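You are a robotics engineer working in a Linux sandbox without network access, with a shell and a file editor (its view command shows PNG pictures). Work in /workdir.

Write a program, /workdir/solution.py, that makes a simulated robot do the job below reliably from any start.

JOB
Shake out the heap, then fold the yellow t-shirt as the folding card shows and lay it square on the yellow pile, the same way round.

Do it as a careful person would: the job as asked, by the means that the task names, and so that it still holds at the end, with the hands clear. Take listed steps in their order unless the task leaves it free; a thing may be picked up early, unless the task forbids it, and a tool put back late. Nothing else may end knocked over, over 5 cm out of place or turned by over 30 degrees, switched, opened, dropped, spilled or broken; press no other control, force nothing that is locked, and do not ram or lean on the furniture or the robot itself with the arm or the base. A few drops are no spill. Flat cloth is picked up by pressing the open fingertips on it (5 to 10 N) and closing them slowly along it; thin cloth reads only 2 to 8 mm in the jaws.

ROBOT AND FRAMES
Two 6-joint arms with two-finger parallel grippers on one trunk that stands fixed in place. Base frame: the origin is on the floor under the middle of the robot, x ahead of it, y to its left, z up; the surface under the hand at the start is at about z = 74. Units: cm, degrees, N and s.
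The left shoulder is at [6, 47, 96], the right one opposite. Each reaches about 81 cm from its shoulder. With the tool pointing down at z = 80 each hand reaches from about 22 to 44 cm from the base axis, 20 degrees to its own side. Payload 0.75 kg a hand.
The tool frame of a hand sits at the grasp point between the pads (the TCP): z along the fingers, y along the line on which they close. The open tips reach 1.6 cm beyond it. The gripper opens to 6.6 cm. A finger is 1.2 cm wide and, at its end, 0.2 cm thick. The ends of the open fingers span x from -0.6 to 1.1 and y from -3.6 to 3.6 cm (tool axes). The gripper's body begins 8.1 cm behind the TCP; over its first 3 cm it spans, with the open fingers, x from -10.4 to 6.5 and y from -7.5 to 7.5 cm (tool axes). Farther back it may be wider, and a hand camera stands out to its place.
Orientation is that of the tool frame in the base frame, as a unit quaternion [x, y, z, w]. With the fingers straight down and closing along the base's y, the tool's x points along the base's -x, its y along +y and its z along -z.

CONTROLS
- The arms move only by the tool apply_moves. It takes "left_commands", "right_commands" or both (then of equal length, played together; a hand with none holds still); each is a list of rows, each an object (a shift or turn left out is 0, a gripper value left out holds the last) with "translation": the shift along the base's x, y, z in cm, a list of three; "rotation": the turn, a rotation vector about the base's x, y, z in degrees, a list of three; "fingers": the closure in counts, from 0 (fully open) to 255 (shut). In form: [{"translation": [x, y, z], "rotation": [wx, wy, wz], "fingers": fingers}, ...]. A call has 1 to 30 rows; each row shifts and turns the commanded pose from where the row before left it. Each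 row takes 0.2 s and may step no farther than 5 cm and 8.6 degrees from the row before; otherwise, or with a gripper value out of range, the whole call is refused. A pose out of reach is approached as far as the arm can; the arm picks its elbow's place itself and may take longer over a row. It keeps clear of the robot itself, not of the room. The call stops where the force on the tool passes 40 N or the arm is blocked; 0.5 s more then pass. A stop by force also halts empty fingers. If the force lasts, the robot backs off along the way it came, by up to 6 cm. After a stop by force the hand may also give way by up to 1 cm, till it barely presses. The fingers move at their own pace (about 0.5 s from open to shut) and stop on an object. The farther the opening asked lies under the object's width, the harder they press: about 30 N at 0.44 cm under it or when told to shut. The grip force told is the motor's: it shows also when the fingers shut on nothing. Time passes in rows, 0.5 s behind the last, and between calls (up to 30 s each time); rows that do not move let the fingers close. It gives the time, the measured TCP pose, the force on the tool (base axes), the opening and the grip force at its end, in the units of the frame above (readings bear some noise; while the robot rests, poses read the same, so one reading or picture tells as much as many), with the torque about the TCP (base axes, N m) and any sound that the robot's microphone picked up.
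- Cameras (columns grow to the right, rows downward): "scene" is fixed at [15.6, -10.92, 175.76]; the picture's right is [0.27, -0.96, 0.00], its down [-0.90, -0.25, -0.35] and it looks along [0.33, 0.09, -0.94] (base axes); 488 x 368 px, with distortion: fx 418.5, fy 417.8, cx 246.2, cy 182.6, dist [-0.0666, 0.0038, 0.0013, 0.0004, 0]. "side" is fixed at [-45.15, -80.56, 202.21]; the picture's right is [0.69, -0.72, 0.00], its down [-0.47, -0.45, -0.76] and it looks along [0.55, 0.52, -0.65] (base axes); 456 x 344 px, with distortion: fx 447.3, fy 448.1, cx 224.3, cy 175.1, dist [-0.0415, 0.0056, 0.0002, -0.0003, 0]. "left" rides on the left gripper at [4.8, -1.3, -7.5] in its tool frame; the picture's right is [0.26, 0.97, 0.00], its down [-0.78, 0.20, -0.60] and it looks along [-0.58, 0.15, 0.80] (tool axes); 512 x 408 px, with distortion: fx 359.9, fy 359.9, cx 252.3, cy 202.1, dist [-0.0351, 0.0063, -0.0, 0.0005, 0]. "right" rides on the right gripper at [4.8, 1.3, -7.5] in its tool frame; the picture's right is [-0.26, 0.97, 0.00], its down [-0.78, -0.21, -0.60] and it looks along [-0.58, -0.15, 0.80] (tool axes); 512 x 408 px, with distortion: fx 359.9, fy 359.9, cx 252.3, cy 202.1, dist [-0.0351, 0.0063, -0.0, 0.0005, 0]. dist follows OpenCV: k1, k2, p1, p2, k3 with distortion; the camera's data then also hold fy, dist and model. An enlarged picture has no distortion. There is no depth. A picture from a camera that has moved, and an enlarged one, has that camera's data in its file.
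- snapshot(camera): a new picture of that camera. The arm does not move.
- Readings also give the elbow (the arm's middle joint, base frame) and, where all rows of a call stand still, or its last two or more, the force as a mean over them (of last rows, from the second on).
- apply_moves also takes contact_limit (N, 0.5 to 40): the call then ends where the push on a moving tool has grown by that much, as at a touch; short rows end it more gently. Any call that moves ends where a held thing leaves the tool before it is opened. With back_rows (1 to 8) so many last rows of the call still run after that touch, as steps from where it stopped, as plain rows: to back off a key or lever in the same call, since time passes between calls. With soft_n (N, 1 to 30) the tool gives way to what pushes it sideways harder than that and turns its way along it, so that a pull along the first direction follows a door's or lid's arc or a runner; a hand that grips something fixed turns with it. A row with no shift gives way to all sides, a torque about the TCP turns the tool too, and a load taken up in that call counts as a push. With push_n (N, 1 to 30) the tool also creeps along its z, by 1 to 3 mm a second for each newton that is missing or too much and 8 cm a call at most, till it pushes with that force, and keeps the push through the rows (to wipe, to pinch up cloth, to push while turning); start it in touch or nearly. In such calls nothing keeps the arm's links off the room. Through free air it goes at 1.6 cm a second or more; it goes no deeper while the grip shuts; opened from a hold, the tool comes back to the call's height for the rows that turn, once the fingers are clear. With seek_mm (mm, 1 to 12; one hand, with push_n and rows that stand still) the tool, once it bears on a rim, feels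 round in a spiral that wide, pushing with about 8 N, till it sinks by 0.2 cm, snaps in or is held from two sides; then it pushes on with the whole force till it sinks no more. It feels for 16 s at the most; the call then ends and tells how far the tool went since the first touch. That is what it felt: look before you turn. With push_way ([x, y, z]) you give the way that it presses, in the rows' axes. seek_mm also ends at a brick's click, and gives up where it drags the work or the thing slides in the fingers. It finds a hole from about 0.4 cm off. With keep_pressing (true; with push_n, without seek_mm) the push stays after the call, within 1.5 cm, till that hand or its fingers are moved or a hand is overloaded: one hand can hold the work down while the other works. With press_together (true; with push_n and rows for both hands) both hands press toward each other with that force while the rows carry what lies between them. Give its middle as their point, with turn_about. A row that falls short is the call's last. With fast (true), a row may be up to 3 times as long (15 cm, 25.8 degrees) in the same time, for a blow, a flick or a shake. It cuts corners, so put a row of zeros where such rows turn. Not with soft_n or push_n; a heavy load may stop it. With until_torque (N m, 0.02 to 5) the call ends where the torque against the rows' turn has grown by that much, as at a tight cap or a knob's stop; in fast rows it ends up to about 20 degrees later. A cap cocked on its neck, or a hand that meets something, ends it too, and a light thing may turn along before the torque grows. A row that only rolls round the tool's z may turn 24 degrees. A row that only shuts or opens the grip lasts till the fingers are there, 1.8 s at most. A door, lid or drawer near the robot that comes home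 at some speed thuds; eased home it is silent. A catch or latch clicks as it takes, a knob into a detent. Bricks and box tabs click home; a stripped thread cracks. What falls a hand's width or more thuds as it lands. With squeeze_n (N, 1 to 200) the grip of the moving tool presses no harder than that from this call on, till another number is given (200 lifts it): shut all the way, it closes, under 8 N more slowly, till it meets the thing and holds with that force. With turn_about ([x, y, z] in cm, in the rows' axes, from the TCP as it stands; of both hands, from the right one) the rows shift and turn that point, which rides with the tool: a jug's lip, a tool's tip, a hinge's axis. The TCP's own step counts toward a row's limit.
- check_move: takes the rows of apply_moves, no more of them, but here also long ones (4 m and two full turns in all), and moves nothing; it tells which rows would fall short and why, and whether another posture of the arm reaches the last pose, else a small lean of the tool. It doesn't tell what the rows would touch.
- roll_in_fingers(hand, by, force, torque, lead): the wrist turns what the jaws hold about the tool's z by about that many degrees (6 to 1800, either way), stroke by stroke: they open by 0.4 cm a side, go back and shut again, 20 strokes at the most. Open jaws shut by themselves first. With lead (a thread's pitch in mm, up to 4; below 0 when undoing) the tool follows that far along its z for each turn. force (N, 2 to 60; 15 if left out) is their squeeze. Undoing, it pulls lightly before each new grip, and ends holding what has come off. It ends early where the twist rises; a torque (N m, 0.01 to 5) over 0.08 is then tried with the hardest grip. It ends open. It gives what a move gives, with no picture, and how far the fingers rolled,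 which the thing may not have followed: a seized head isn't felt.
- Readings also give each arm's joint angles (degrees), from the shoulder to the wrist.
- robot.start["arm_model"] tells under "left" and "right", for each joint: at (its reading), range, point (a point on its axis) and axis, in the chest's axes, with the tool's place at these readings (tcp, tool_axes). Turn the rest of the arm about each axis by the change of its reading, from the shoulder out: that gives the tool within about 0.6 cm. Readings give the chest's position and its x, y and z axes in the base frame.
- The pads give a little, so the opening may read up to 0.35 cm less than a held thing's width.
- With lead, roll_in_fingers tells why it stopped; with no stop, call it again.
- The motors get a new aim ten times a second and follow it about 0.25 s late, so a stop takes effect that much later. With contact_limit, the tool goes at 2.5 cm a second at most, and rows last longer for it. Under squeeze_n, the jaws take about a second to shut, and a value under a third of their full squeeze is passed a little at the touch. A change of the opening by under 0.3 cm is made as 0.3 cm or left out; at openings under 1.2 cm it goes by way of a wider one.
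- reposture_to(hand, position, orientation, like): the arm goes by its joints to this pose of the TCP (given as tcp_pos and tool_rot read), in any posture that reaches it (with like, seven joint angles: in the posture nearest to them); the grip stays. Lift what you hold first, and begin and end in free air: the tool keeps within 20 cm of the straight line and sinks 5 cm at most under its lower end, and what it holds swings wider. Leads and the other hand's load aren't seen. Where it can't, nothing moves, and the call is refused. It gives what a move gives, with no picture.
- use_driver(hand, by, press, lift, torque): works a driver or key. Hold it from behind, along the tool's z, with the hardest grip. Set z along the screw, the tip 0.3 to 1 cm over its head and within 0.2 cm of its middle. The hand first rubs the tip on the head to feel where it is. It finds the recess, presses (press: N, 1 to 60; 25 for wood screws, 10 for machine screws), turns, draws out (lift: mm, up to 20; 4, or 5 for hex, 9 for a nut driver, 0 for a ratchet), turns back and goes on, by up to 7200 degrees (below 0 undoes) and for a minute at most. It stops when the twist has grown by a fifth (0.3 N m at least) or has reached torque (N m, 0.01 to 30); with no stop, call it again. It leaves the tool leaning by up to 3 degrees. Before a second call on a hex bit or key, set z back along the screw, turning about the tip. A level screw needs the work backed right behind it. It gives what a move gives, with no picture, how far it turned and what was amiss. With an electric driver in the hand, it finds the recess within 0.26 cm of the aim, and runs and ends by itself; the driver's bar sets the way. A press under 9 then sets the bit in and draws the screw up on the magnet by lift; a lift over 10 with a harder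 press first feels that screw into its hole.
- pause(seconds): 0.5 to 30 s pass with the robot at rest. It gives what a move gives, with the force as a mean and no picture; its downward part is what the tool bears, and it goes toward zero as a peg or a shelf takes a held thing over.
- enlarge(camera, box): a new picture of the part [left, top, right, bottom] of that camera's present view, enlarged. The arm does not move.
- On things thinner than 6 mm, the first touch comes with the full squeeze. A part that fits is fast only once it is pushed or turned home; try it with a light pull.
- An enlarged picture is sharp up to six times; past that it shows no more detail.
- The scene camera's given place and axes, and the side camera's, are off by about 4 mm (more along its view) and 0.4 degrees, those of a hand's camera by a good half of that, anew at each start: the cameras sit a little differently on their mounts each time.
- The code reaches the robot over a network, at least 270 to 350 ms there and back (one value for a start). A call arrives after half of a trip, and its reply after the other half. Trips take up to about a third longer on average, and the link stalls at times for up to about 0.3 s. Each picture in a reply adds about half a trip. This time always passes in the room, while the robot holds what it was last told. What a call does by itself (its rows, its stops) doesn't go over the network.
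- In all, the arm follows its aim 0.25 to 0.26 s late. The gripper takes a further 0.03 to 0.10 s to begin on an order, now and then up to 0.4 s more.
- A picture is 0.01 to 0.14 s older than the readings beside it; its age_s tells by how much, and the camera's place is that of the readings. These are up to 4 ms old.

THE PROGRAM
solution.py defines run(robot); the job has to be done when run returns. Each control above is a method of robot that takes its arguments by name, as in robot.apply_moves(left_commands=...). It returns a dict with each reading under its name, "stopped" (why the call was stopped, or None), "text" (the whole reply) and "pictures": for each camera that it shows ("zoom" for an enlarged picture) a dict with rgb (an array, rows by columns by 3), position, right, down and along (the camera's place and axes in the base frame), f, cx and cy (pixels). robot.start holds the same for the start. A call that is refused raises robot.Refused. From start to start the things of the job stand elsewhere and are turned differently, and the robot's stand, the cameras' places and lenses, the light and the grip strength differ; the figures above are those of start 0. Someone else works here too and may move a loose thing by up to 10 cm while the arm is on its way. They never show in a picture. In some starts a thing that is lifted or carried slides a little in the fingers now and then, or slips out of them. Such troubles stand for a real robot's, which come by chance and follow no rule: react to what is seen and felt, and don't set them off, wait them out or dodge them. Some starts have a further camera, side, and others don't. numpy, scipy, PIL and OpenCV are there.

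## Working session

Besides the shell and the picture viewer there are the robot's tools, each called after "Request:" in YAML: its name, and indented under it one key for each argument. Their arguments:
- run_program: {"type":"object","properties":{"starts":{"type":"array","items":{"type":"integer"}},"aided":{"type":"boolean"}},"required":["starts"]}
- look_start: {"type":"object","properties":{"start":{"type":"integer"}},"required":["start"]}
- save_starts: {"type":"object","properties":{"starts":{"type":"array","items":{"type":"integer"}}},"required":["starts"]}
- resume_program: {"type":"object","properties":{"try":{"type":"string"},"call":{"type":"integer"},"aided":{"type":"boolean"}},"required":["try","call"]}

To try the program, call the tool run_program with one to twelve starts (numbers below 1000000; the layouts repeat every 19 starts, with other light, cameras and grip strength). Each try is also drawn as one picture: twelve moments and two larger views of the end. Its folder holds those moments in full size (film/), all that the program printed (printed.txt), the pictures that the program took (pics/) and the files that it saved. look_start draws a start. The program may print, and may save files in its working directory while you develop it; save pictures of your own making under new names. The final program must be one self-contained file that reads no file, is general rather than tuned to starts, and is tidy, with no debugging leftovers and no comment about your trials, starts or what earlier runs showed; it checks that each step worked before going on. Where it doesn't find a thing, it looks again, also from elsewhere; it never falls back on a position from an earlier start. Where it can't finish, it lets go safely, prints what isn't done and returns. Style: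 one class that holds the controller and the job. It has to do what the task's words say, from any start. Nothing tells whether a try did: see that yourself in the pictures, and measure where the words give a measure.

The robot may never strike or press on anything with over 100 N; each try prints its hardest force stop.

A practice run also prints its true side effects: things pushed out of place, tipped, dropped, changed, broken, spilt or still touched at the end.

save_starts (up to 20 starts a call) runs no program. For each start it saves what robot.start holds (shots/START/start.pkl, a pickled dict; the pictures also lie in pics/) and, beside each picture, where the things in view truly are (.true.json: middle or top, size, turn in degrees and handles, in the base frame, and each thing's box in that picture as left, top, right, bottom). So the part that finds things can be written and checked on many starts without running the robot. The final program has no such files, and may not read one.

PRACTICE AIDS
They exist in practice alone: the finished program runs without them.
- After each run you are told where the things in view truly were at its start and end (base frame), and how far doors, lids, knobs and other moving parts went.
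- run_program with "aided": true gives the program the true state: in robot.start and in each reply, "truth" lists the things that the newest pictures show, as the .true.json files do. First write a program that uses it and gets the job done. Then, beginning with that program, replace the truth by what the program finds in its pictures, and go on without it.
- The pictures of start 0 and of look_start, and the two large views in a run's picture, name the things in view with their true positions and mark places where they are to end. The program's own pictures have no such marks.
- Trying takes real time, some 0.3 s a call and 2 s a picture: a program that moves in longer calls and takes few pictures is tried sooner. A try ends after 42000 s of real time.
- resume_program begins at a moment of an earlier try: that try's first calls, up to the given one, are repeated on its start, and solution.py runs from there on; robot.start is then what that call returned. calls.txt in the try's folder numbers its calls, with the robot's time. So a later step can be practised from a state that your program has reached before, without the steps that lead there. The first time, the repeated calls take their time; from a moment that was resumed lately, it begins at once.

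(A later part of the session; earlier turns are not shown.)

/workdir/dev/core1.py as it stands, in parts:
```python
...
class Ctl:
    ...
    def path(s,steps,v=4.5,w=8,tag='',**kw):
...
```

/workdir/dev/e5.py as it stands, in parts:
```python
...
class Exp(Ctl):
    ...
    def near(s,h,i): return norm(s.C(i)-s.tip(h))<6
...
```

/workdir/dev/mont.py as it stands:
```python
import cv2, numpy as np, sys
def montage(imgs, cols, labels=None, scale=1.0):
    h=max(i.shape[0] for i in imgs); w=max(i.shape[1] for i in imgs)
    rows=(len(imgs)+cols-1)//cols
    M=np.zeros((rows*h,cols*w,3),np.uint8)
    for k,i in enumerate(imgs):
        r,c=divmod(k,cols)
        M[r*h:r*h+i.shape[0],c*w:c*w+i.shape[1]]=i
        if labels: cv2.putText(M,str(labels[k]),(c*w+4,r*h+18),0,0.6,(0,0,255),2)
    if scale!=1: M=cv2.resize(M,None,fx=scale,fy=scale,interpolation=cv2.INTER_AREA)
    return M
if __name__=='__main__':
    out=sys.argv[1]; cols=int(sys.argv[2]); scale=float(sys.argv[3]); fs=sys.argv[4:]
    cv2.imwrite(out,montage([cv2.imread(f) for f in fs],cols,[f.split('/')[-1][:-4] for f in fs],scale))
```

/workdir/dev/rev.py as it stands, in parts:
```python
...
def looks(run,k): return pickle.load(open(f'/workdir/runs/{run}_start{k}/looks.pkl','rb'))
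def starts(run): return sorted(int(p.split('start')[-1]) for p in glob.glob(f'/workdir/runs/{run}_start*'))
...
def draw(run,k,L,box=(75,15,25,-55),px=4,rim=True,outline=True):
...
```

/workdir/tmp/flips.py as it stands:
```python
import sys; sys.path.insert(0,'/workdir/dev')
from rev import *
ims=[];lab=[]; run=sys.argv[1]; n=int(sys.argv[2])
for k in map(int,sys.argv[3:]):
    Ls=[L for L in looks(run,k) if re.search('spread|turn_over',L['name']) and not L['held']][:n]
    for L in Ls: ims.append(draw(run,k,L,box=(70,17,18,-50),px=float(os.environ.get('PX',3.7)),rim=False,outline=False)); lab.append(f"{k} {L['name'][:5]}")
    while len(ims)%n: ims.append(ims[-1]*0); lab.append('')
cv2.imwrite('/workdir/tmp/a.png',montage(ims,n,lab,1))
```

View /workdir/tmp/a.png

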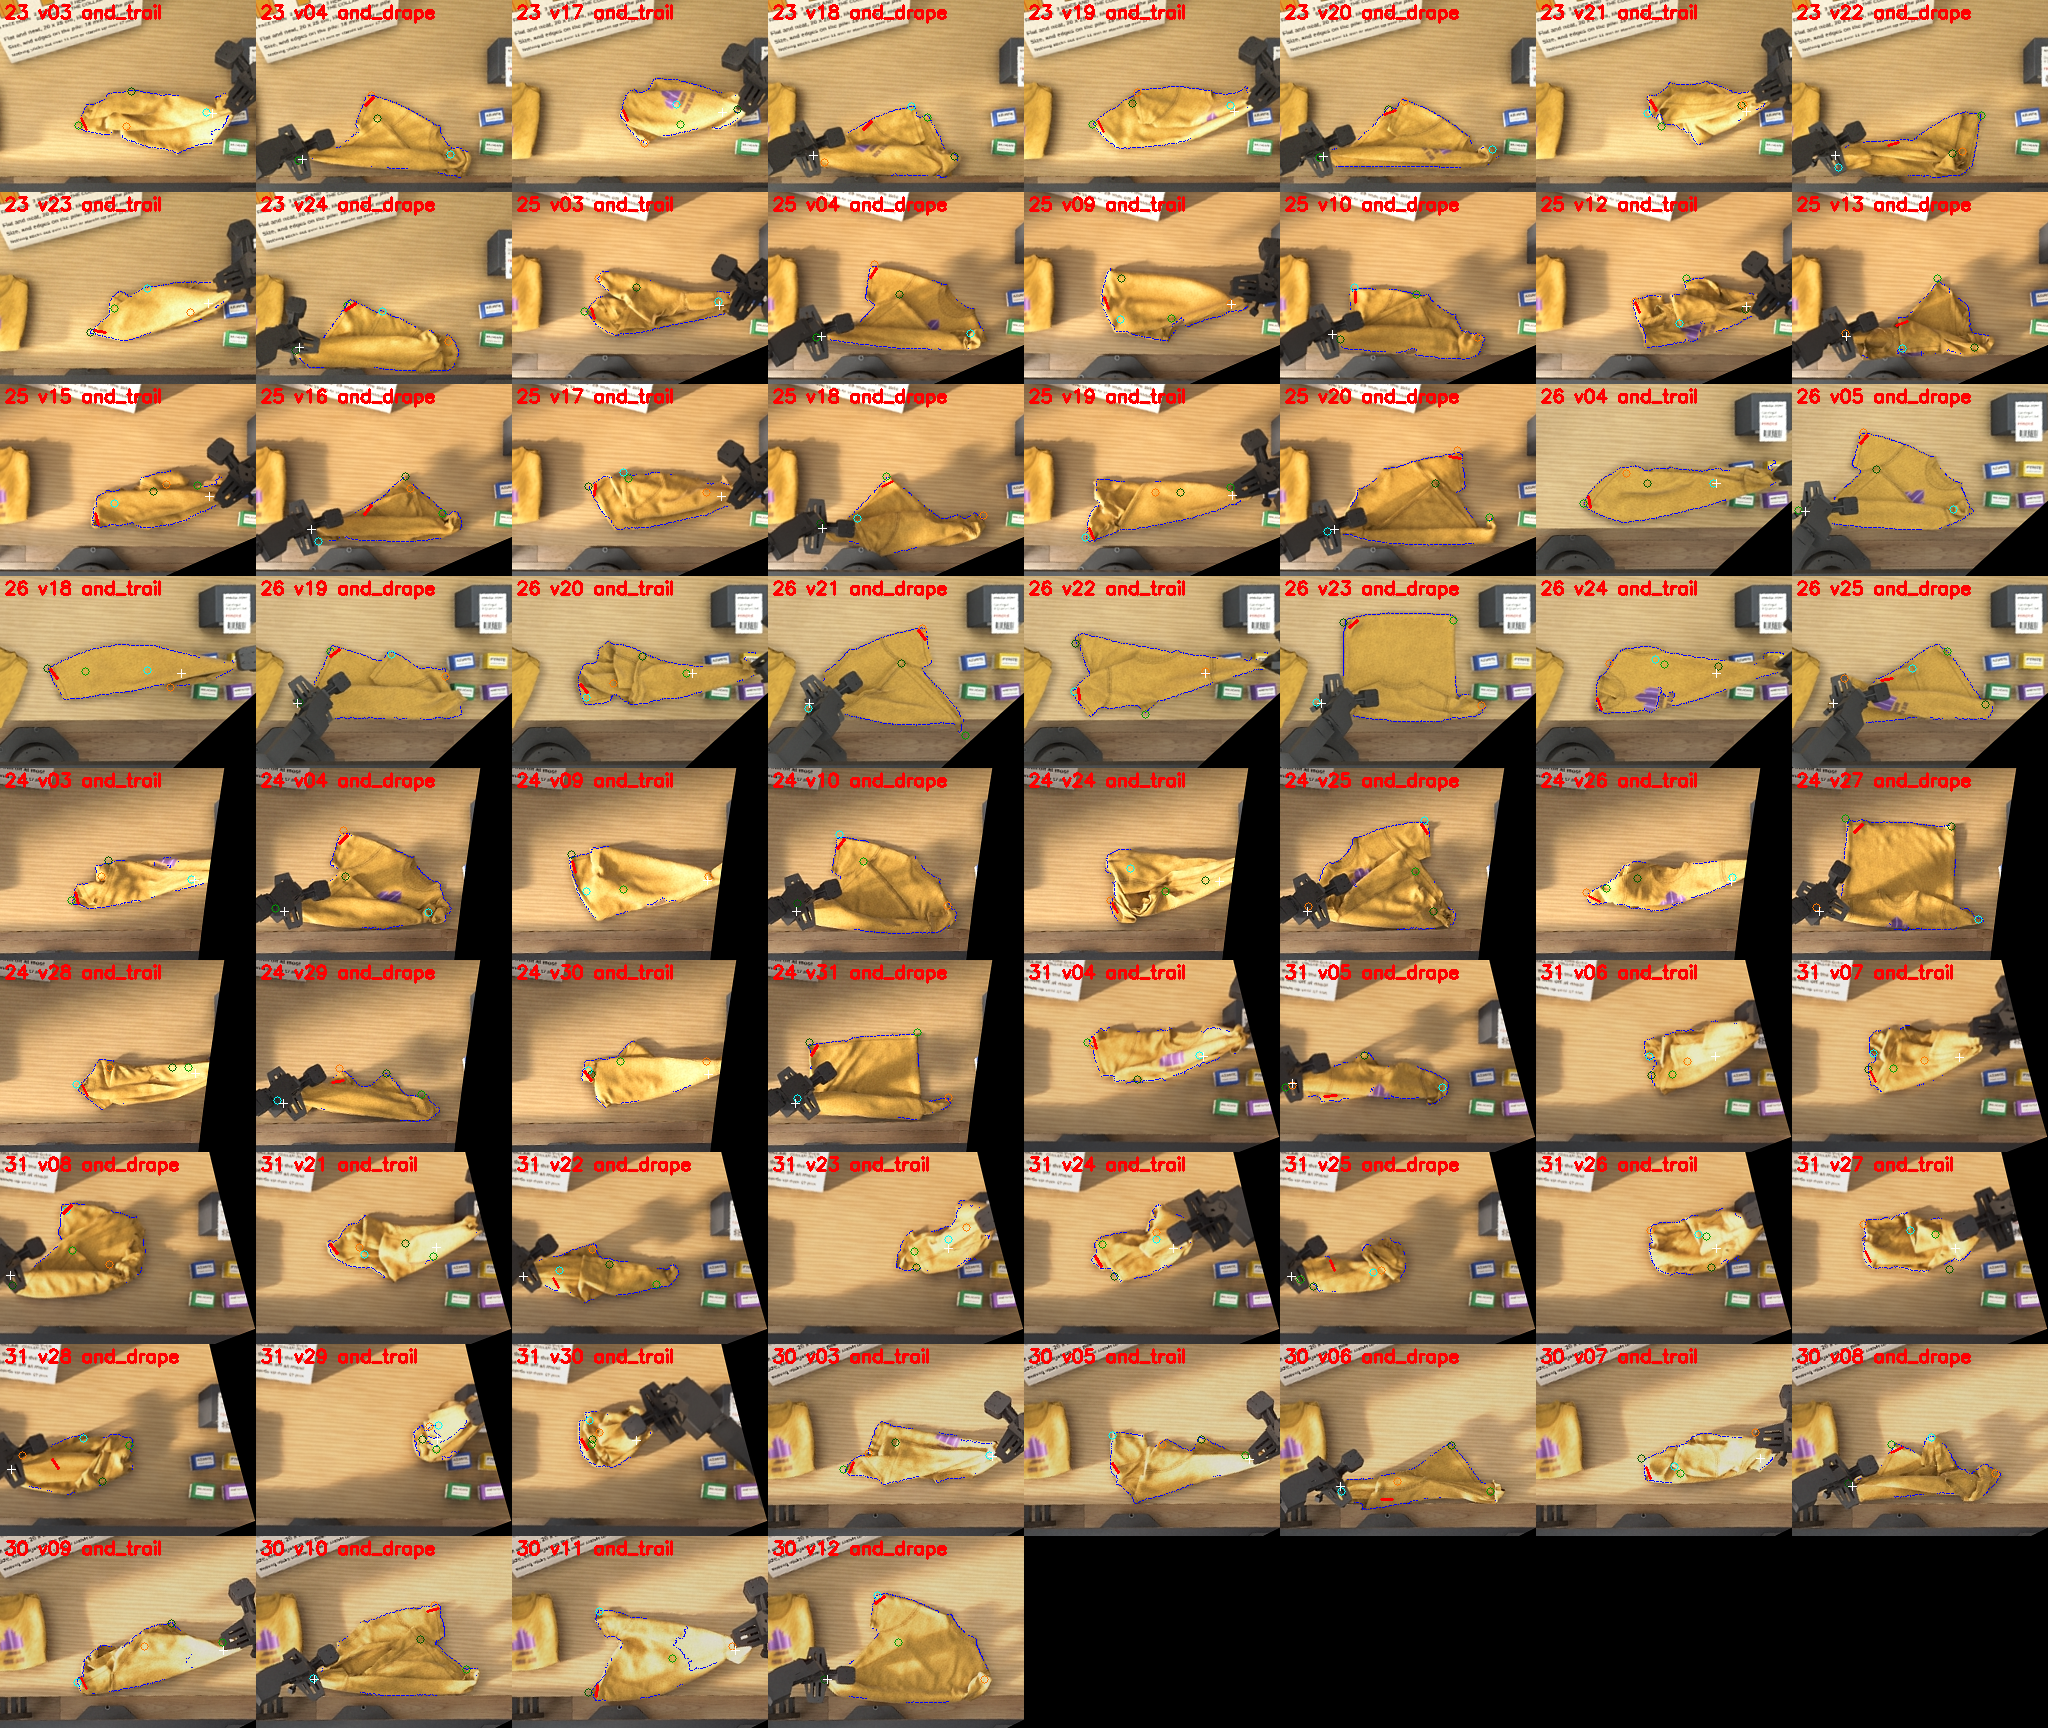

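```bash
cd /workdir; python tmp/flips.py 041 7 19 24 31 25 37 30; for k in 19 24 31 25 37; do echo "--- $k"; grep -E 'ready|line -1|down gap|EXPECT|AGAIN' runs/041_start$k/log.txt | cut -c1-260; done
```

```text
--- 19
  down gap 38.6 {'left': [-3.7, -28.1], 'right': [-5.4, 10.4]} frame [34.7, -24.7, -99.0] misfit [0.5, 1.7, 3.1, 4.3, -1.8, -1.6]
  ready False flip 1 area 1262 purple 5.0 misfit [0.5, 1.6, 2.2, 3.4, -1.6, -1.4] [34.5, -24.1, -99.6] truth [[13.9, -34.7], [-6.9, -30.0], [3.8, -0.7], [26.3, -3.3]]
  down gap 42.5 {'left': [-3.4, -33.4], 'right': [-5.9, 9.0]} frame [34.3, -28.4, -94.6] misfit [0.4, 1.1, 1.8, 2.8, -0.4, -1.0]
  ready False flip 2 area 1214 purple 0.0 misfit [0.8, 1.4, 1.6, 2.8, -0.4, -1.3] [33.9, -28.8, -94.6] truth [[-4.8, -33.4], [11.3, -35.0], [25.1, -3.0], [5.0, 0.9]]
  down gap 43.4 {'left': [-3.7, -32.8], 'right': [-6.0, 10.6]} frame [34.5, -27.7, -94.4] misfit [0.4, 1.1, 3.1, 4.4, -0.4, -1.0]
  ready False flip 3 area 1256 purple 4.6 misfit [0.7, 1.3, 1.8, 2.9, -0.7, -1.5] [35.4, -28.1, -92.2] truth [[13.0, -35.3], [-5.9, -33.4], [3.6, 1.6], [26.1, -2.7]]
  down gap 43.0 {'left': [-4.1, -33.4], 'right': [-6.6, 9.6]} frame [36.5, -28.8, -90.8] misfit [0.4, 1.1, 1.7, 2.2, -0.4, -1.7]
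  ready False flip 4 area 1259 purple 0.0 misfit [0.5, 1.4, 1.9, 2.4, -0.2, -2.3] [36.3, -29.5, -90.8] truth [[-5.4, -34.2], [11.6, -35.2], [24.4, -3.7], [4.6, 0.2]]
!! AGAIN the shirt did not come to lie flat
!! EXPECT the shirt slipped from the fingers
!! AGAIN the shirt slipped from the fingers
!! EXPECT the shirt does not lie open
!! AGAIN the shirt does not lie open
--- 24
  down gap 44.0 {'left': [-3.7, -34.0], 'right': [-7.5, 9.9]} frame [38.3, -21.8, -91.5] misfit [0.2, 1.6, 3.6, 4.0, -1.0, -4.0]
  ready False flip 1 area 1228 purple 0.0 misfit [0.2, 1.5, 3.4, 4.2, -1.4, -4.2] [38.0, -22.4, -92.1] truth [[15.6, -35.2], [-2.7, -34.9], [9.7, -3.8], [21.8, 3.2]]
!! EXPECT the shirt does not lie open
!! AGAIN the shirt does not lie open
  down gap 42.9 {'left': [-3.9, -32.7], 'right': [-4.1, 10.2]} frame [32.9, -20.4, -97.9] misfit [0.3, 1.3, 2.1, 2.6, -1.0, 0.1]
  ready False flip 1 area 1172 purple 0.0 misfit [0.7, 2.0, 8.8, 13.0, -1.0, -0.0] [31.9, -20.4, -100.8] truth [[-3.7, -32.3], [13.1, -35.1], [27.2, -1.1], [14.1, -4.1]]
  down gap 42.1 {'left': [-3.7, -32.5], 'right': [-7.4, 9.5]} frame [37.4, -20.1, -89.8] misfit [0.3, 1.0, 1.6, 2.4, -0.9, -1.5]
  ready False flip 2 area 1231 purple 11.1 misfit [0.5, 1.1, 1.7, 2.7, -0.8, -1.6] [36.9, -20.4, -90.2] truth [[13.1, -35.4], [-4.2, -33.8], [3.6, 1.7], [26.1, -2.1]]
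  down gap 41.3 {'left': [-3.7, -33.7], 'right': [-7.3, 7.4]} frame [37.7, -21.5, -92.4] misfit [0.2, 1.2, 1.9, 2.6, -0.5, -1.5]
  ready False flip 3 area 1267 purple 0.0 misfit [0.6, 1.7, 2.3, 3.2, -0.6, -1.8] [36.6, -21.7, -94.9] truth [[-5.3, -34.0], [12.3, -35.4], [26.9, -3.1], [5.8, 0.7]]
  down gap 42.0 {'left': [-3.7, -32.9], 'right': [-7.0, 9.0]} frame [35.5, -20.8, -96.2] misfit [0.2, 0.7, 1.3, 2.5, -0.5, -0.9]
  ready False flip 4 area 1190 purple 0.0 misfit [0.5, 1.3, 1.7, 2.4, -0.4, -0.9] [34.5, -20.5, -98.7] truth [[12.2, -35.6], [-5.7, -33.4], [9.6, -0.7], [25.9, -1.0]]
  down gap 42.4 {'left': [-3.5, -34.0], 'right': [-7.6, 8.2]} frame [38.0, -21.7, -91.4] misfit [0.5, 1.7, 2.5, 2.7, -0.6, -2.3]
  ready False flip 5 area 1284 purple 0.0 misfit [0.2, 1.5, 2.0, 3.4, -0.5, -3.0] [38.6, -22.4, -90.4] truth [[-5.5, -35.1], [12.5, -34.8], [25.3, -3.3], [2.9, 1.5]]
!! AGAIN the shirt did not come to lie flat
!! EXPECT a hand did not get where it was sent
!! AGAIN a hand did not get where it was sent
--- 31
  down gap 40.3 {'left': [-3.8, -32.3], 'right': [-2.5, 8.0]} frame [36.3, -14.5, -93.8] misfit [0.2, 0.5, 0.6, 1.0, -1.0, -0.1]
  ready False flip 1 area 1101 purple 0.0 misfit [0.2, 2.3, 12.2, 14.1, -0.9, -1.9] [36.8, -14.9, -92.5] truth [[-3.1, -32.4], [12.3, -34.5], [23.1, 2.5], [11.9, -4.8]]
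  down gap 44.4 {'left': [-4.0, -33.9], 'right': [-6.9, 10.5]} frame [43.6, -16.0, -90.0] misfit [1.5, 3.8, 4.9, 8.8, -5.7, -5.1]
  ready False flip 2 area 1186 purple 0.0 misfit [3.1, 5.9, 6.7, 7.9, -7.7, -9.3] [47.4, -18.7, -99.1] truth [[1.1, -34.3], [-14.9, -31.9], [4.0, -4.5], [15.7, -2.1]]
  down gap 42.1 {'left': [-3.9, -35.2], 'right': [-7.0, 6.7]} frame [44.3, -17.2, -88.3] misfit [0.8, 1.8, 2.7, 4.7, -2.5, -5.3]
  ready False flip 3 area 1166 purple 0.0 misfit [0.7, 2.1, 2.3, 3.0, -2.5, -4.3] [43.0, -16.7, -90.1] truth [[-9.5, -34.3], [9.2, -33.5], [21.8, -5.6], [1.6, 0.5]]
  down gap 42.9 {'left': [-4.2, -33.9], 'right': [-7.1, 8.9]} frame [43.6, -16.0, -90.0] misfit [0.7, 2.5, 3.4, 3.8, -1.0, -3.6]
  ready False flip 4 area 1063 purple 0.0 misfit [0.5, 3.4, 7.2, 11.5, -1.0, -4.8] [37.5, -15.0, -97.4] truth [[6.6, -34.8], [-7.5, -32.6], [14.0, -4.6], [20.6, -1.4]]
!! EXPECT the shirt does not lie open
!! AGAIN the shirt does not lie open
--- 25
  down gap 41.4 {'left': [-3.9, -33.5], 'right': [-7.5, 7.7]} frame [38.5, -29.0, -90.0] misfit [0.2, 5.1, 6.6, 15.0, -0.1, -3.4]
  ready False flip 1 area 824 purple 0.0 misfit [0.8, 11.9, 15.2, 17.0, -0.1, -4.4] [26.9, -31.5, -108.2] truth [[16.8, -35.3], [-4.9, -33.6], [20.4, -13.2], [20.5, -4.2]]
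!! EXPECT the shirt does not lie open
!! AGAIN the shirt does not lie open
!! EXPECT a hand did not get where it was sent
!! AGAIN a hand did not get where it was sent
!! EXPECT a move was stopped (stopped in row 4 (left hand): the arm was blocked (hand on the other arm); the commanded pose is now the measured one)
!! AGAIN the shirt did not come to lie open
--- 37
!! EXPECT the shirt does not lie open
!! AGAIN the shirt does not lie open
  down gap 42.4 {'left': [-3.7, -33.2], 'right': [-7.6, 9.0]} frame [38.6, -22.7, -90.0] misfit [0.2, 0.4, 0.9, 2.2, 0.1, -0.3]
  line -1 [8.9, 10.5] 0.5 {}
  ready True flip 1 area 1326 purple 7.2 misfit [0.3, 0.6, 0.8, 1.3, 0.0, -0.3] [38.6, -22.9, -89.8] truth [[15.5, -36.8], [-2.3, -34.3], [2.5, 0.9], [25.3, 0.9]]
  down gap 42.5 {'left': [-3.7, -34.1], 'right': [-7.5, 8.2]} frame [38.0, -23.4, -90.2] misfit [0.1, 0.3, 0.7, 1.4, -0.2, -0.3]
  line -1 [9.6, 11.2] 1.5 {}
  ready False flip 2 area 1336 purple 0.0 misfit [0.3, 0.5, 0.7, 1.2, -0.5, -0.1] [37.6, -23.5, -91.0] truth [[-2.7, -34.7], [14.6, -36.5], [25.4, -0.3], [3.7, -0.2]]
  down gap 42.5 {'left': [-3.6, -33.2], 'right': [-7.5, 9.1]} frame [38.9, -22.6, -91.4] misfit [0.2, 0.5, 1.0, 1.9, -0.3, -0.8]
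  line -1 [9.7, 10.4] 0.5 {}
  ready True flip 3 area 1314 purple 3.2 misfit [0.4, 0.8, 1.0, 1.2, -0.3, -0.9] [38.8, -22.8, -91.7] truth [[14.9, -36.4], [-3.2, -34.9], [3.9, -1.1], [24.4, 0.4]]
  down gap 42.4 {'left': [-3.6, -33.6], 'right': [-7.5, 8.6]} frame [38.2, -22.8, -88.1] misfit [0.1, 0.3, 0.7, 1.4, -0.2, -0.3]
  line -1 [10.7, 9.5] 1.0 {}
  ready True flip 4 area 1324 purple 0.0 misfit [0.2, 0.3, 0.4, 0.9, -0.3, -0.1] [38.0, -22.9, -88.4] truth [[-2.9, -34.9], [14.9, -36.5], [25.4, -0.4], [3.1, -0.4]]
  line -1 [10.7, 9.5] 1.0 {}
```

View /workdir/tmp/a.png

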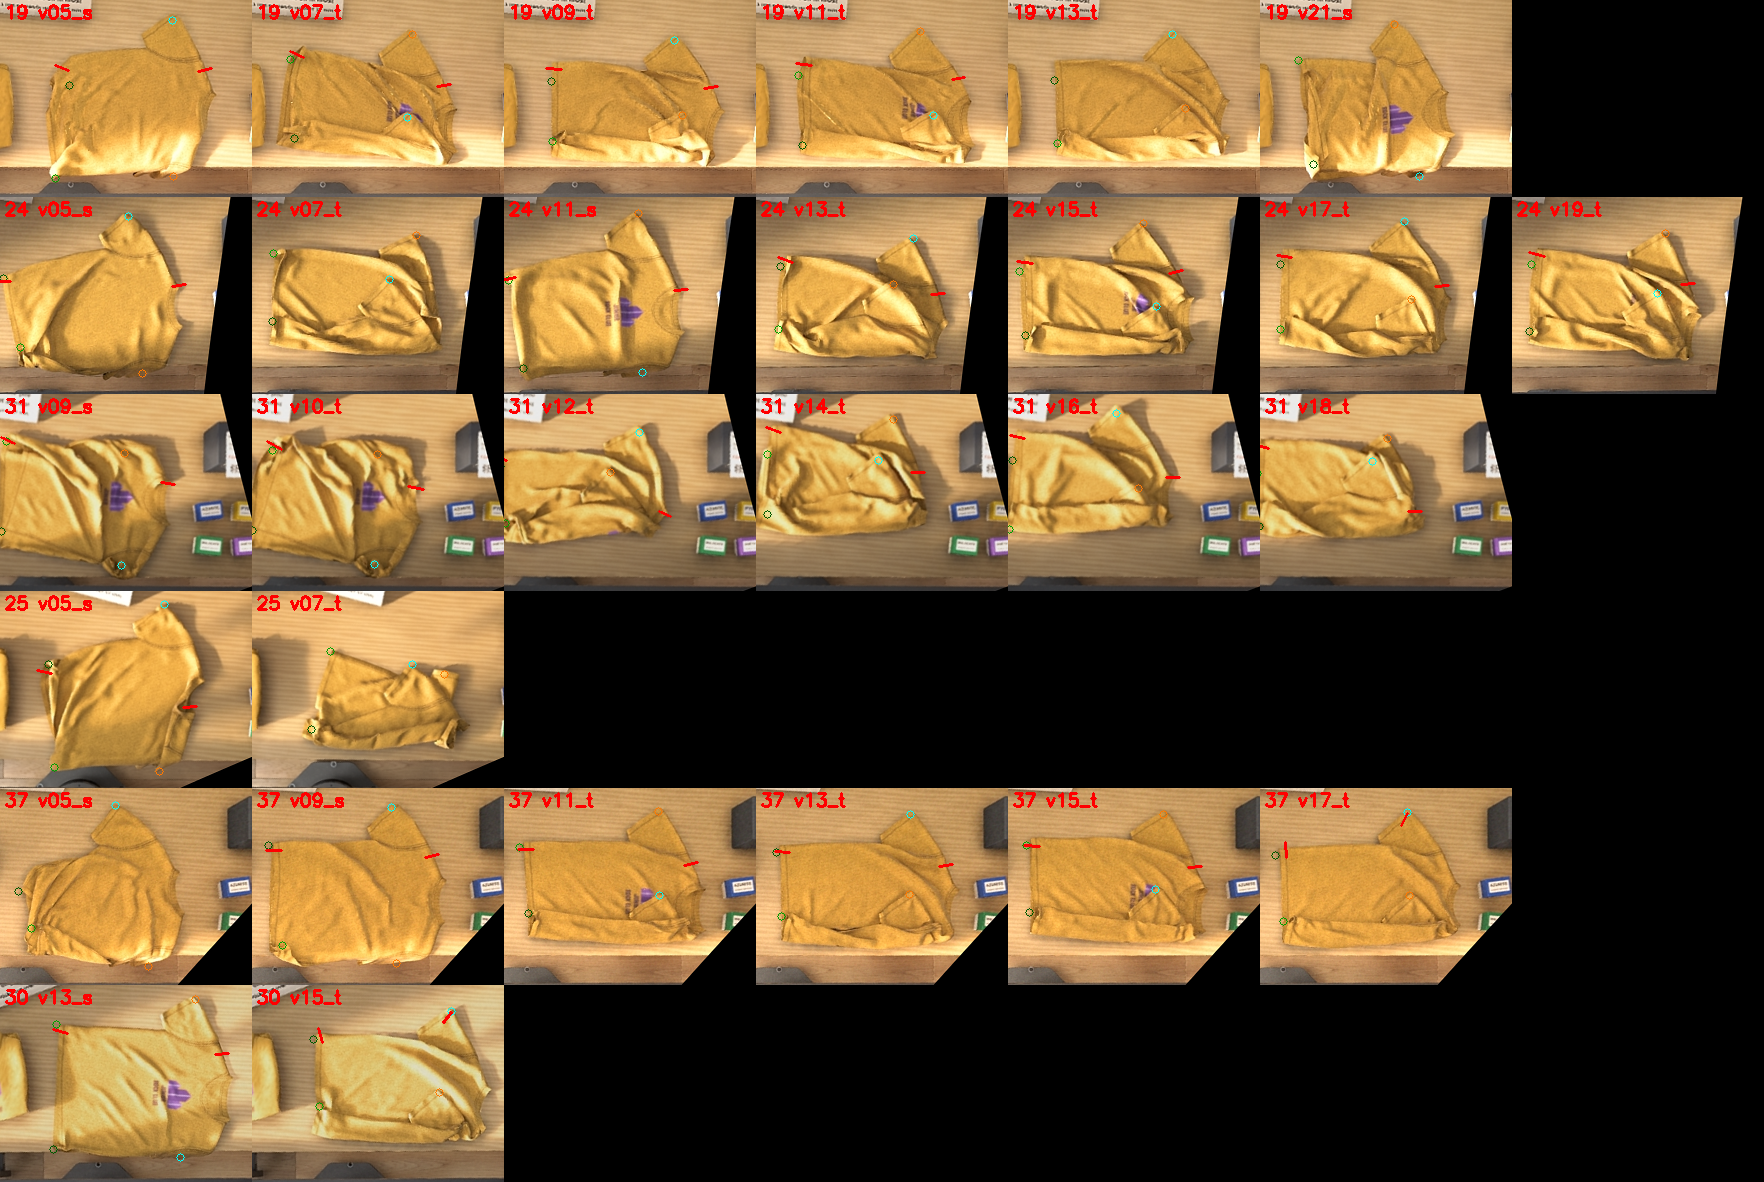

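```bash
cd /workdir; cat > tmp/ft.py <<'E'
import sys,re; sys.path.insert(0,'/workdir/dev')
from rev import *
for run in sys.argv[1:]:
  for k in starts(run):
    t=open(f'runs/{run}_start{k}/log.txt').read().split('== ')
    for b in t:
        if not b.startswith('turn_over'): continue
        w=re.findall(r"widths \[(.*?)\].*gap (\S+)",b); pl=re.findall(r"plan \[(.*?)\] \[(.*?)\]",b); d=re.findall(r"down gap (\S+)",b)
        r=re.findall(r"ready (\w+) flip (\d+) area (\d+) purple (\S+) misfit \[(.*?)\] \[(.*?)\] truth (.*)",b)
        F=re.findall(r" F \[(.*?)\]",b)
        if w and r:
            T=np.array(eval(r[0][6])); m=eval('['+r[0][4]+']'); far=T[:2][T[:2,0].argmax()]; near=T[:2][T[:2,0].argmin()]
            print(run,k,'f'+r[0][1],'w',w[-1][0],'gap',w[-1][1],'->',d[0] if d else '','plan',pl[0][0].split(',')[0],pl[0][1],'| area',r[0][2],'m92',m[2],'ang',r[0][5].split(',')[2],'far',far,'near',near[0])
E
python tmp/ft.py 039 040 041
```

```text
Traceback (most recent call last):
  File "/workdir/tmp/ft.py", line 13, in <module>
    print(run,k,'f'+r[0][1],'w',w[-1][0],'gap',w[-1][1],'->',d[0] if d else '','plan',pl[0][0].split(',')[0],pl[0][1],'| area',r[0][2],'m92',m[2],'ang',r[0][5].split(',')[2],'far',far,'near',near[0])
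                                                                                      ~~^^^
IndexError: list index out of range
```

```bash
cd /workdir; sed -i "s/,'plan',pl\[0\]\[0\].split(',')\[0\],pl\[0\]\[1\],/,'plan',(pl[0][0].split(',')[0],pl[0][1]) if pl else '',/" tmp/ft.py; python - <<'E'
import re
s=open('/workdir/tmp/ft.py').read()
s=s.replace("""    t=open(f'runs/{run}_start{k}/log.txt').read().split('== ')""","""    t=open(f'runs/{run}_start{k}/log.txt').read().split('== ')""")
open('/workdir/tmp/ft.py','w').write(s)
E
python tmp/ft.py 039 040 041 | cut -c1-200
```

```text
040 22 f1 w 0.22, 0.4 gap 35.3 -> 40.4 plan  | area 1329 m92 1.2 ang  -87.8 far [ 12.8 -33.8] near -3.0
040 22 f2 w 0.25, 0.34 gap 39.9 -> 42.8 plan  | area 1249 m92 0.7 ang  -85.8 far [ 14.4 -34.9] near 0.4
040 22 f3 w 0.25, 0.43 gap 40.2 -> 43.3 plan  | area 1354 m92 0.8 ang  -84.3 far [ 15.6 -35.4] near -0.7
040 22 f4 w 0.22, 0.34 gap 41.1 -> 43.3 plan  | area 1311 m92 0.6 ang  -84.3 far [ 16.  -35.5] near 0.0
040 24 f1 w 0.34, 0.48 gap 39.9 -> 42.5 plan  | area 1369 m92 1.4 ang  -88.2 far [ 17. -35.] near -2.1
040 24 f2 w 0.24, 0.2 gap 40.1 -> 42.5 plan  | area 1362 m92 0.9 ang  -87.3 far [ 15.4 -35.1] near -1.2
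040 24 f3 w 0.44, 0.24 gap 39.6 -> 42.4 plan  | area 1367 m92 1.1 ang  -88.3 far [ 15.6 -34.9] near -2.8
040 26 f1 w 0.23, 0.21 gap 41.1 -> 42.7 plan  | area 1428 m92 0.9 ang  -94.4 far [ 16.5 -35.1] near -6.4
040 26 f2 w 0.35, 0.23 gap 42.0 -> 42.7 plan  | area 1386 m92 0.8 ang  -97.5 far [ 15.6 -34.9] near -7.5
040 26 f3 w 0.23 gap 41.8 -> 42.6 plan  | area 1404 m92 1.0 ang  -95.8 far [ 14.9 -34.8] near -8.0
040 26 f4 w 0.32, 0.23 gap 41.5 -> 42.5 plan  | area 1369 m92 0.8 ang  -95.8 far [ 14.7 -35.2] near -8.9
040 26 f5 w 0.35, 0.23 gap 42.1 -> 42.7 plan  | area 1377 m92 0.8 ang  -95.0 far [ 14.4 -35.3] near -8.1
040 26 f6 w 0.32, 0.25 gap 40.3 -> 42.6 plan  | area 1347 m92 0.9 ang  -96.4 far [ 13.1 -35. ] near -9.6
040 27 f1 w 0.35, 0.28 gap 38.6 -> 42.8 plan  | area 1191 m92 3.7 ang  -94.5 far [ 16.6 -35.3] near -5.1
040 27 f2 w 0.22, 0.2 gap 38.5 -> 43.0 plan  | area 1328 m92 0.6 ang  -95.4 far [ 15.3 -35.7] near -7.4
040 28 f1 w 0.57, 0.24 gap 39.3 -> 42.3 plan  | area 1291 m92 0.8 ang  -90.8 far [ 17.4 -34.8] near -1.2
040 28 f2 w 0.49, 0.24 gap 40.5 -> 42.4 plan  | area 1296 m92 0.8 ang  -90.5 far [ 15.6 -35. ] near -2.6
040 28 f3 w 0.46, 0.3 gap 40.5 -> 42.6 plan  | area 1285 m92 0.7 ang  -91.5 far [ 16.3 -34.6] near -3.5
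040 28 f4 w 0.22, 0.32 gap 40.4 -> 42.9 plan  | area 1284 m92 0.6 ang  -90.3 far [ 15.5 -34.9] near -2.6
040 31 f1 w 0.39, 0.25 gap 36.6 -> 40.5 plan  | area 843 m92 13.7 ang  -101.6 far [ 11.6 -34.7] near -4.6
040 31 f1 w 0.5, 0.62 gap 35.7 -> 39.8 plan  | area 1218 m92 1.2 ang  -88.3 far [ 15.9 -34.7] near -2.1
040 35 f1 w 0.32, 0.24 gap 40.4 -> 42.4 plan  | area 1355 m92 1.1 ang  -89.8 far [ 16.  -34.5] near -2.7
040 35 f2 w 0.16, 0.24 gap 41.1 -> 42.2 plan  | area 1346 m92 1.0 ang  -99.1 far [ 12.9 -34.7] near -8.7
040 35 f3 w 0.4, 0.24 gap 39.7 -> 42.3 plan  | area 1292 m92 1.5 ang  -90.8 far [ 13.4 -34.6] near -4.9
040 35 f4 w 0.24, 0.24 gap 38.7 -> 42.5 plan  | area 1231 m92 1.9 ang  -89.5 far [ 12.6 -34.3] near -3.6
040 35 f5 w 0.24, 0.24 gap 39.3 -> 42.7 plan  | area 1210 m92 2.8 ang  -94.7 far [ 12.8 -34.8] near -3.1
040 35 f6 w 0.24, 0.2 gap 38.4 -> 42.8 plan  | area 1226 m92 1.7 ang  -89.3 far [ 11.9 -34.4] near -2.6
041 19 f1 w 0.31, 0.34 gap 34.9 -> 38.6 plan ('38.5', '4.0, 64.6') | area 1262 m92 2.2 ang  -99.6 far [ 13.9 -34.7] near -6.9
041 19 f2 w 0.24, 0.27 gap 37.0 -> 42.5 plan ('38.5', '4.0, 64.6') | area 1214 m92 1.6 ang  -94.6 far [ 11.3 -35. ] near -4.8
041 19 f3 w 0.2, 0.24 gap 38.3 -> 43.4 plan ('38.5', '4.0, 64.6') | area 1256 m92 1.8 ang  -92.2 far [ 13.  -35.3] near -5.9
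041 19 f4 w 0.37, 0.54 gap 38.1 -> 43.0 plan ('38.5', '4.0, 64.6') | area 1259 m92 1.9 ang  -90.8 far [ 11.6 -35.2] near -5.4
041 21 f1 w 0.4, 0.2 gap 38.8 -> 42.4 plan ('38.6', '4.0, 71.0') | area 1386 m92 0.8 ang  -86.6 far [ 15.5 -35.3] near -3.3
041 21 f2 w 0.2, 0.23 gap 41.5 -> 42.6 plan ('38.6', '4.0, 71.0') | area 1350 m92 0.6 ang  -93.1 far [ 14.2 -35.4] near -4.1
041 23 f1 w 0.35, 0.51 gap 39.3 -> 42.6 plan ('36.4', '6.6, 58.4') | area 1357 m92 0.7 ang  -86.2 far [ 16.3 -34.8] near -1.2
041 23 f2 w 0.16, 0.27 gap 40.8 -> 44.0 plan ('36.4', '6.6, 58.4') | area 1351 m92 1.2 ang  -92.0 far [ 15.9 -34.9] near -3.2
041 24 f1 w 0.37, 0.27 gap 43.9 -> 44.0 plan ('38.5', '12.0, 68.2') | area 1228 m92 3.4 ang  -92.1 far [ 15.6 -35.2] near -2.7
041 24 f1 w 0.37, 0.37 gap 42.9 -> 42.9 plan ('38.5', '12.0, 68.2') | area 1172 m92 8.8 ang  -100.8 far [ 13.1 -35.1] near -3.7
041 24 f2 w 0.34, 0.24 gap 38.3 -> 42.1 plan ('38.5', '12.0, 68.2') | area 1231 m92 1.7 ang  -90.2 far [ 13.1 -35.4] near -4.2
041 24 f3 w 0.34, 0.27 gap 36.8 -> 41.3 plan ('38.5', '12.0, 68.2') | area 1267 m92 2.3 ang  -94.9 far [ 12.3 -35.4] near -5.3
041 24 f4 w 0.41, 0.24 gap 39.7 -> 42.0 plan ('38.5', '12.0, 68.2') | area 1190 m92 1.7 ang  -98.7 far [ 12.2 -35.6] near -5.7
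041 24 f5 w 0.31, 0.41 gap 37.9 -> 42.4 plan ('38.5', '12.0, 68.2') | area 1284 m92 2.0 ang  -90.4 far [ 12.5 -34.8] near -5.5
041 25 f1 w 0.17, 0.41 gap 36.8 -> 41.4 plan ('38.5', '4.0, 67.6') | area 824 m92 15.2 ang  -108.2 far [ 16.8 -35.3] near -4.9
041 26 f1 w 0.3, 0.39 gap 39.5 -> 42.1 plan ('42.6', '16.6, 81.8') | area 1305 m92 0.9 ang  -87.9 far [ 16.7 -35.4] near -0.5
041 26 f2 w 0.46, 0.28 gap 41.4 -> 42.2 plan ('42.6', '16.6, 81.8') | area 1321 m92 1.0 ang  -86.2 far [ 16.4 -35.4] near -1.1
041 29 f1 w 0.25, 0.18 gap 38.7 -> 43.2 plan ('38.5', '6.4, 71.8') | area 1275 m92 0.9 ang  -87.6 far [ 16.  -35.7] near -3.3
041 29 f2 w 0.45, 0.25 gap 40.5 -> 42.1 plan ('38.5', '6.4, 71.8') | area 1309 m92 0.9 ang  -90.0 far [ 14.5 -35.8] near -2.6
041 30 f1 w 0.18, 0.24 gap 40.1 -> 42.3 plan ('38.5', '0.7, 69.2') | area 1326 m92 1.0 ang  -94.4 far [ 14.9 -35.9] near -3.0
041 31 f1 w 0.29, 0.2 gap 35.2 -> 40.3 plan ('43.6', '17.0, 62.2') | area 1101 m92 12.2 ang  -92.5 far [ 12.3 -34.5] near -3.1
041 31 f2 w 0.18, 0.27 gap 43.5 -> 44.4 plan ('43.6', '17.0, 62.2') | area 1186 m92 6.7 ang  -99.1 far [  1.1 -34.3] near -14.9
041 31 f3 w 0.35, 0.34 gap 36.6 -> 42.1 plan ('43.6', '17.0, 62.2') | area 1166 m92 2.3 ang  -90.1 far [  9.2 -33.5] near -9.5
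041 31 f4 w 0.35, 0.27 gap 39.5 -> 42.9 plan ('43.6', '17.0, 62.2') | area 1063 m92 7.2 ang  -97.4 far [  6.6 -34.8] near -7.5
041 33 f1 w 0.22, 0.25 gap 39.8 -> 41.8 plan ('42.6', '1.3, 69.6') | area 1337 m92 0.8 ang  -89.9 far [ 15.4 -33. ] near -3.1
041 33 f2 w 0.25, 0.31 gap 40.5 -> 41.8 plan ('42.6', '1.3, 69.6') | area 1318 m92 0.5 ang  -87.8 far [ 15.1 -34.8] near -2.1
041 34 f1 w 0.23, 0.21 gap 40.2 -> 41.6 plan ('38.5', '6.6, 65.4') | area 1345 m92 0.8 ang  -87.4 far [ 16.  -35.3] near -0.9
041 34 f2 w 0.32, 0.25 gap 40.9 -> 41.7 plan ('38.5', '6.6, 65.4') | area 1325 m92 0.8 ang  -87.8 far [ 15.4 -35.6] near -2.1
041 37 f1 w 0.24, 0.24 gap 39.2 -> 42.4 plan ('38.5', '10.2, 68.8') | area 1326 m92 0.8 ang  -89.8 far [ 15.5 -36.8] near -2.3
041 37 f2 w 0.24, 0.38 gap 41.2 -> 42.5 plan ('38.5', '10.2, 68.8') | area 1336 m92 0.7 ang  -91.0 far [ 14.6 -36.5] near -2.7
041 37 f3 w 0.35, 0.24 gap 40.7 -> 42.5 plan ('38.5', '10.2, 68.8') | area 1314 m92 1.0 ang  -91.7 far [ 14.9 -36.4] near -3.2
041 37 f4 w 0.24, 0.28 gap 40.4 -> 42.4 plan ('38.5', '10.2, 68.8') | area 1324 m92 0.4 ang  -88.4 far [ 14.9 -36.5] near -2.9
```

```bash
cd /workdir; cat dev/off.py; cat > tmp/sp.py <<'E'
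import sys; sys.path.insert(0,'/workdir/dev')
from rev import *
ims=[];lab=[]
for k,nm in ((24,'v05'),(24,'v11'),(25,'v05'),(19,'v05'),(37,'v05'),(31,'v09')):
    L=[L for L in looks('041',k) if L['name'].startswith(nm)][0]
    ims.append(draw('041',k,L,box=(72,15,25,-50),px=7,rim=True,outline=False)); lab.append(f'{k} {nm}')
cv2.imwrite('/workdir/tmp/a.png',montage(ims,3,lab,1))
E
python tmp/sp.py
```

```text
"""Offline: rebuild the controller's state at a saved look. f=restore(run,k,name)"""
import sys; sys.path.insert(0,'/workdir/dev')
from rev import *
exec(open('/workdir/src/b_job.py').read())
def restore(run,k,name):
    L=[L for L in looks(run,k) if re.search(name,L['name'])][0] if isinstance(name,str) else name
    st=pickle.load(open(f'/workdir/shots/{k if k<38 else k%19}/start.pkl','rb'))
    class R: start=st
    f=ShirtFolder(R); all_=pickle.load(open(f'/workdir/runs/{run}_start{k}/states.pkl','rb'))
    f.__dict__.update(all_[L['call']]); f.free=np.unpackbits(all_['free']).reshape(GRID_SHAPE)>0
    sc=pic(run,k,L); f.snapshot=lambda c: sc
    f.look(); f.L=L; f.all=all_
    return f
```

View /workdir/tmp/a.png

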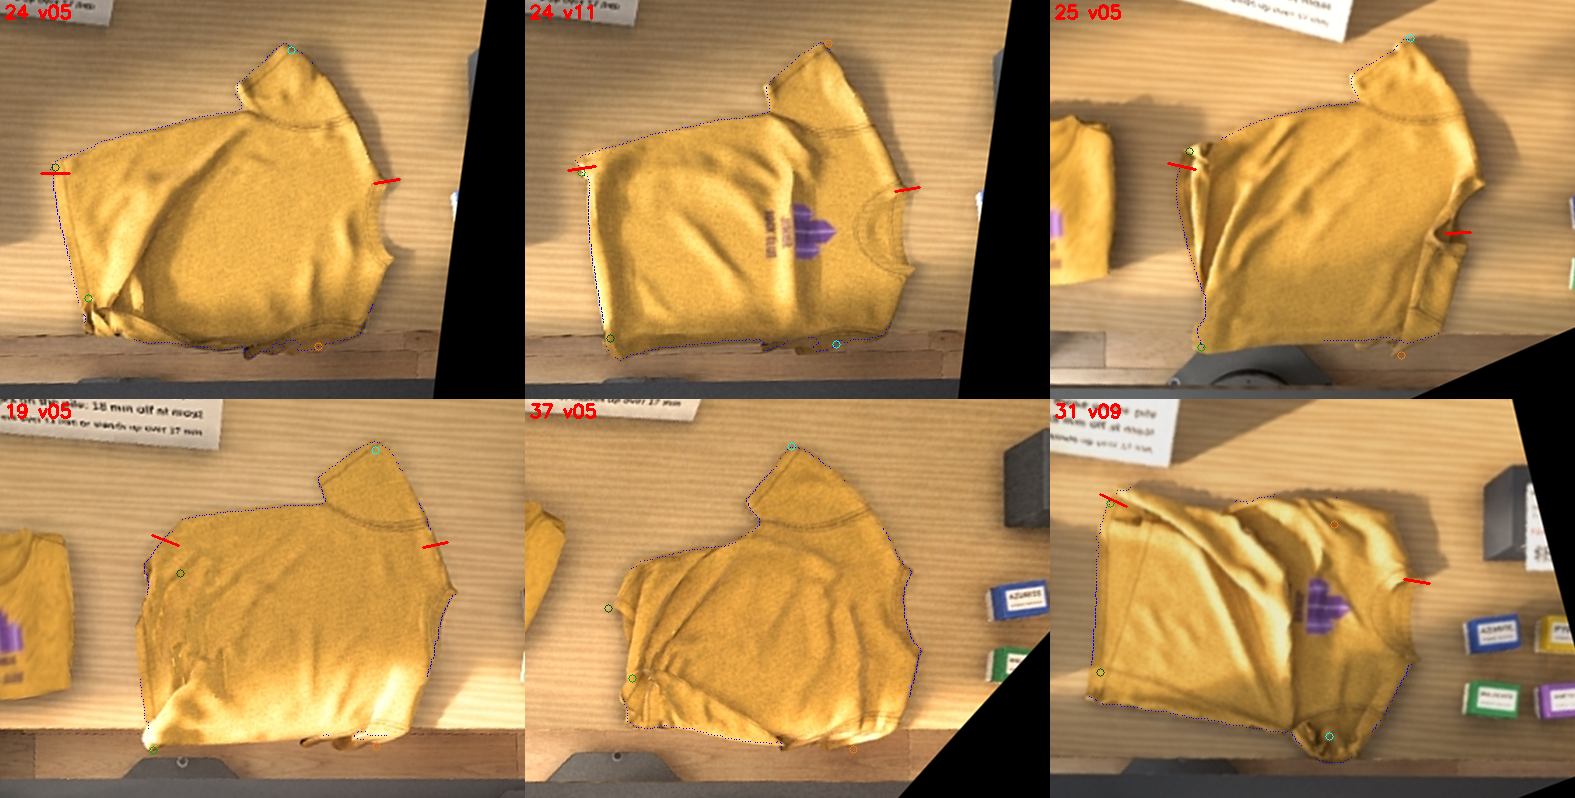

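```bash
cd /workdir; cat > tmp/sp.py <<'E'
import sys; sys.path.insert(0,'/workdir/dev')
from rev import *
ims=[];lab=[]
for k,nm in ((23,'v19'),(23,'v20'),(23,'v23'),(23,'v24'),(26,'v18'),(26,'v19'),(25,'v15'),(25,'v16'),(30,'v05'),(30,'v06'),(31,'v04'),(31,'v05')):
    L=[L for L in looks('041',k) if L['name'].startswith(nm)][0]
    ims.append(draw('041',k,L,box=(62,18,22,-48),px=7,rim=False,outline=False)); lab.append(f'{k} {nm}'); print(k,nm,L['T']['own_corners'],L['T']['neck'],{h:np.round(v[:3]).tolist() for h,v in L['held'].items()})
cv2.imwrite('/workdir/tmp/a.png',montage(ims,4,lab,1))
E
python tmp/sp.py; sed -n '/== hang_and_trail/,/== spread_out/p' runs/041_start21/log.txt | grep -E '^(\[|==)' | cut -c1-80
```

```text
23 v19 [[36.3, 3.8, 74.2], [42.8, -8.8, 74.2], [42.2, -39.4, 77.0], [46.3, -10.3, 74.1]] [44.3, -36.8, 78.4] {'right': [40.0, -41.0, 89.0]}
23 v20 [[26.0, 12.8, 77.8], [40.8, -8.6, 74.2], [28.5, -41.4, 74.4], [43.5, -13.8, 74.1]] [26.9, -36.2, 74.2] {'left': [26.0, 11.0, 78.0]}
23 v23 [[38.8, -10.7, 74.2], [31.3, -3.1, 74.8], [44.9, -20.8, 74.1], [37.5, -34.4, 74.1]] [40.6, -39.6, 83.9] {'right': [40.0, -40.0, 89.0]}
23 v24 [[39.6, -3.5, 74.2], [25.6, 12.7, 77.6], [37.9, -14.3, 74.3], [28.5, -35.0, 74.1]] [28.4, -27.9, 75.9] {'left': [27.0, 12.0, 77.0]}
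26 v18 [[45.2, -1.5, 74.9], [46.3, 10.2, 74.4], [45.6, -20.9, 74.9], [40.2, -28.1, 75.7]] [45.5, -32.4, 93.4] {'right': [45.0, -31.0, 97.0]}
26 v19 [[51.7, 1.8, 74.2], [35.7, 11.5, 75.3], [50.5, -17.3, 75.0], [43.6, -34.2, 74.1]] [38.3, -35.1, 77.6] {'left': [35.0, 12.0, 77.0]}
25 v15 [[43.5, -36.7, 80.7], [41.5, -22.7, 74.2], [37.8, -10.7, 74.1], [43.8, -26.9, 74.1]] [42.1, -9.7, 74.4] {'right': [40.0, -40.0, 89.0]}
25 v16 [[34.6, -33.2, 75.0], [46.1, -21.5, 74.2], [25.8, 5.5, 76.1], [42.5, -23.2, 75.5]] [28.9, 1.0, 74.5] {'left': [30.0, 8.0, 77.0]}
30 v05 [[40.2, -44.1, 88.6], [45.4, -30.3, 74.2], [46.5, -2.4, 74.6], [43.7, -18.2, 74.1]] [27.7, -7.1, 74.2] {'right': [39.0, -45.0, 89.0]}
30 v06 [[29.0, -40.5, 79.0], [43.3, -28.4, 74.2], [29.1, 5.9, 74.3], [32.3, -11.5, 74.5]] [27.4, 1.8, 75.0] {'left': [30.0, 6.0, 77.0]}
31 v04 [[49.3, 5.3, 74.2], [37.9, -10.3, 75.5], [45.2, -29.7, 97.1], [48.5, 3.3, 75.2]] [50.9, -24.9, 77.3] {'right': [45.0, -31.0, 97.0]}
31 v05 [[35.3, 23.5, 77.7], [45.3, -1.2, 74.2], [35.3, -25.5, 76.0], [35.8, 21.3, 78.6]] [40.6, -5.6, 74.9] {'left': [36.0, 21.0, 77.0]}
== hang_and_trail call 55 wall 270 t 77.3
[56] hang_and_trail 10r wall 337 t 80.3  right joints allow a turn about the too
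[57] hang_and_trail 12r wall 393 t 83.7  right joints allow a turn about the too
[58] hang_and_trail 25r wall 537 t 89.6  right joints allow a turn about the too
[60] start 10r wall 652 t 93.5  left joints allow a turn about the tool's z of: 
[61] start 6r push wall 743 t 96.4  left joints allow a turn about the tool's z 
== hang_and_drape call 61 wall 743 t 96.4
[62] hang_and_drape 11r wall 845 t 99.6  left joints allow a turn about the tool
[63] hang_and_drape 12r wall 945 t 103.1  left joints allow a turn about the too
[64] hang_and_drape 19r wall 1131 t 108.1  left joints allow a turn about the to
[65] hang_and_drape 6r wall 1205 t 110.7  right joints allow a turn about the to
[66] hang_and_drape 7r wall 1262 t 113.2  right joints allow a turn about the to
[68] start 10r wall 1350 t 117.0  right joints allow a turn about the tool's z o
[69] start 6r push wall 1490 t 123.9  right joints allow a turn about the tool's
== spread_out call 69 wall 1490 t 123.9
```

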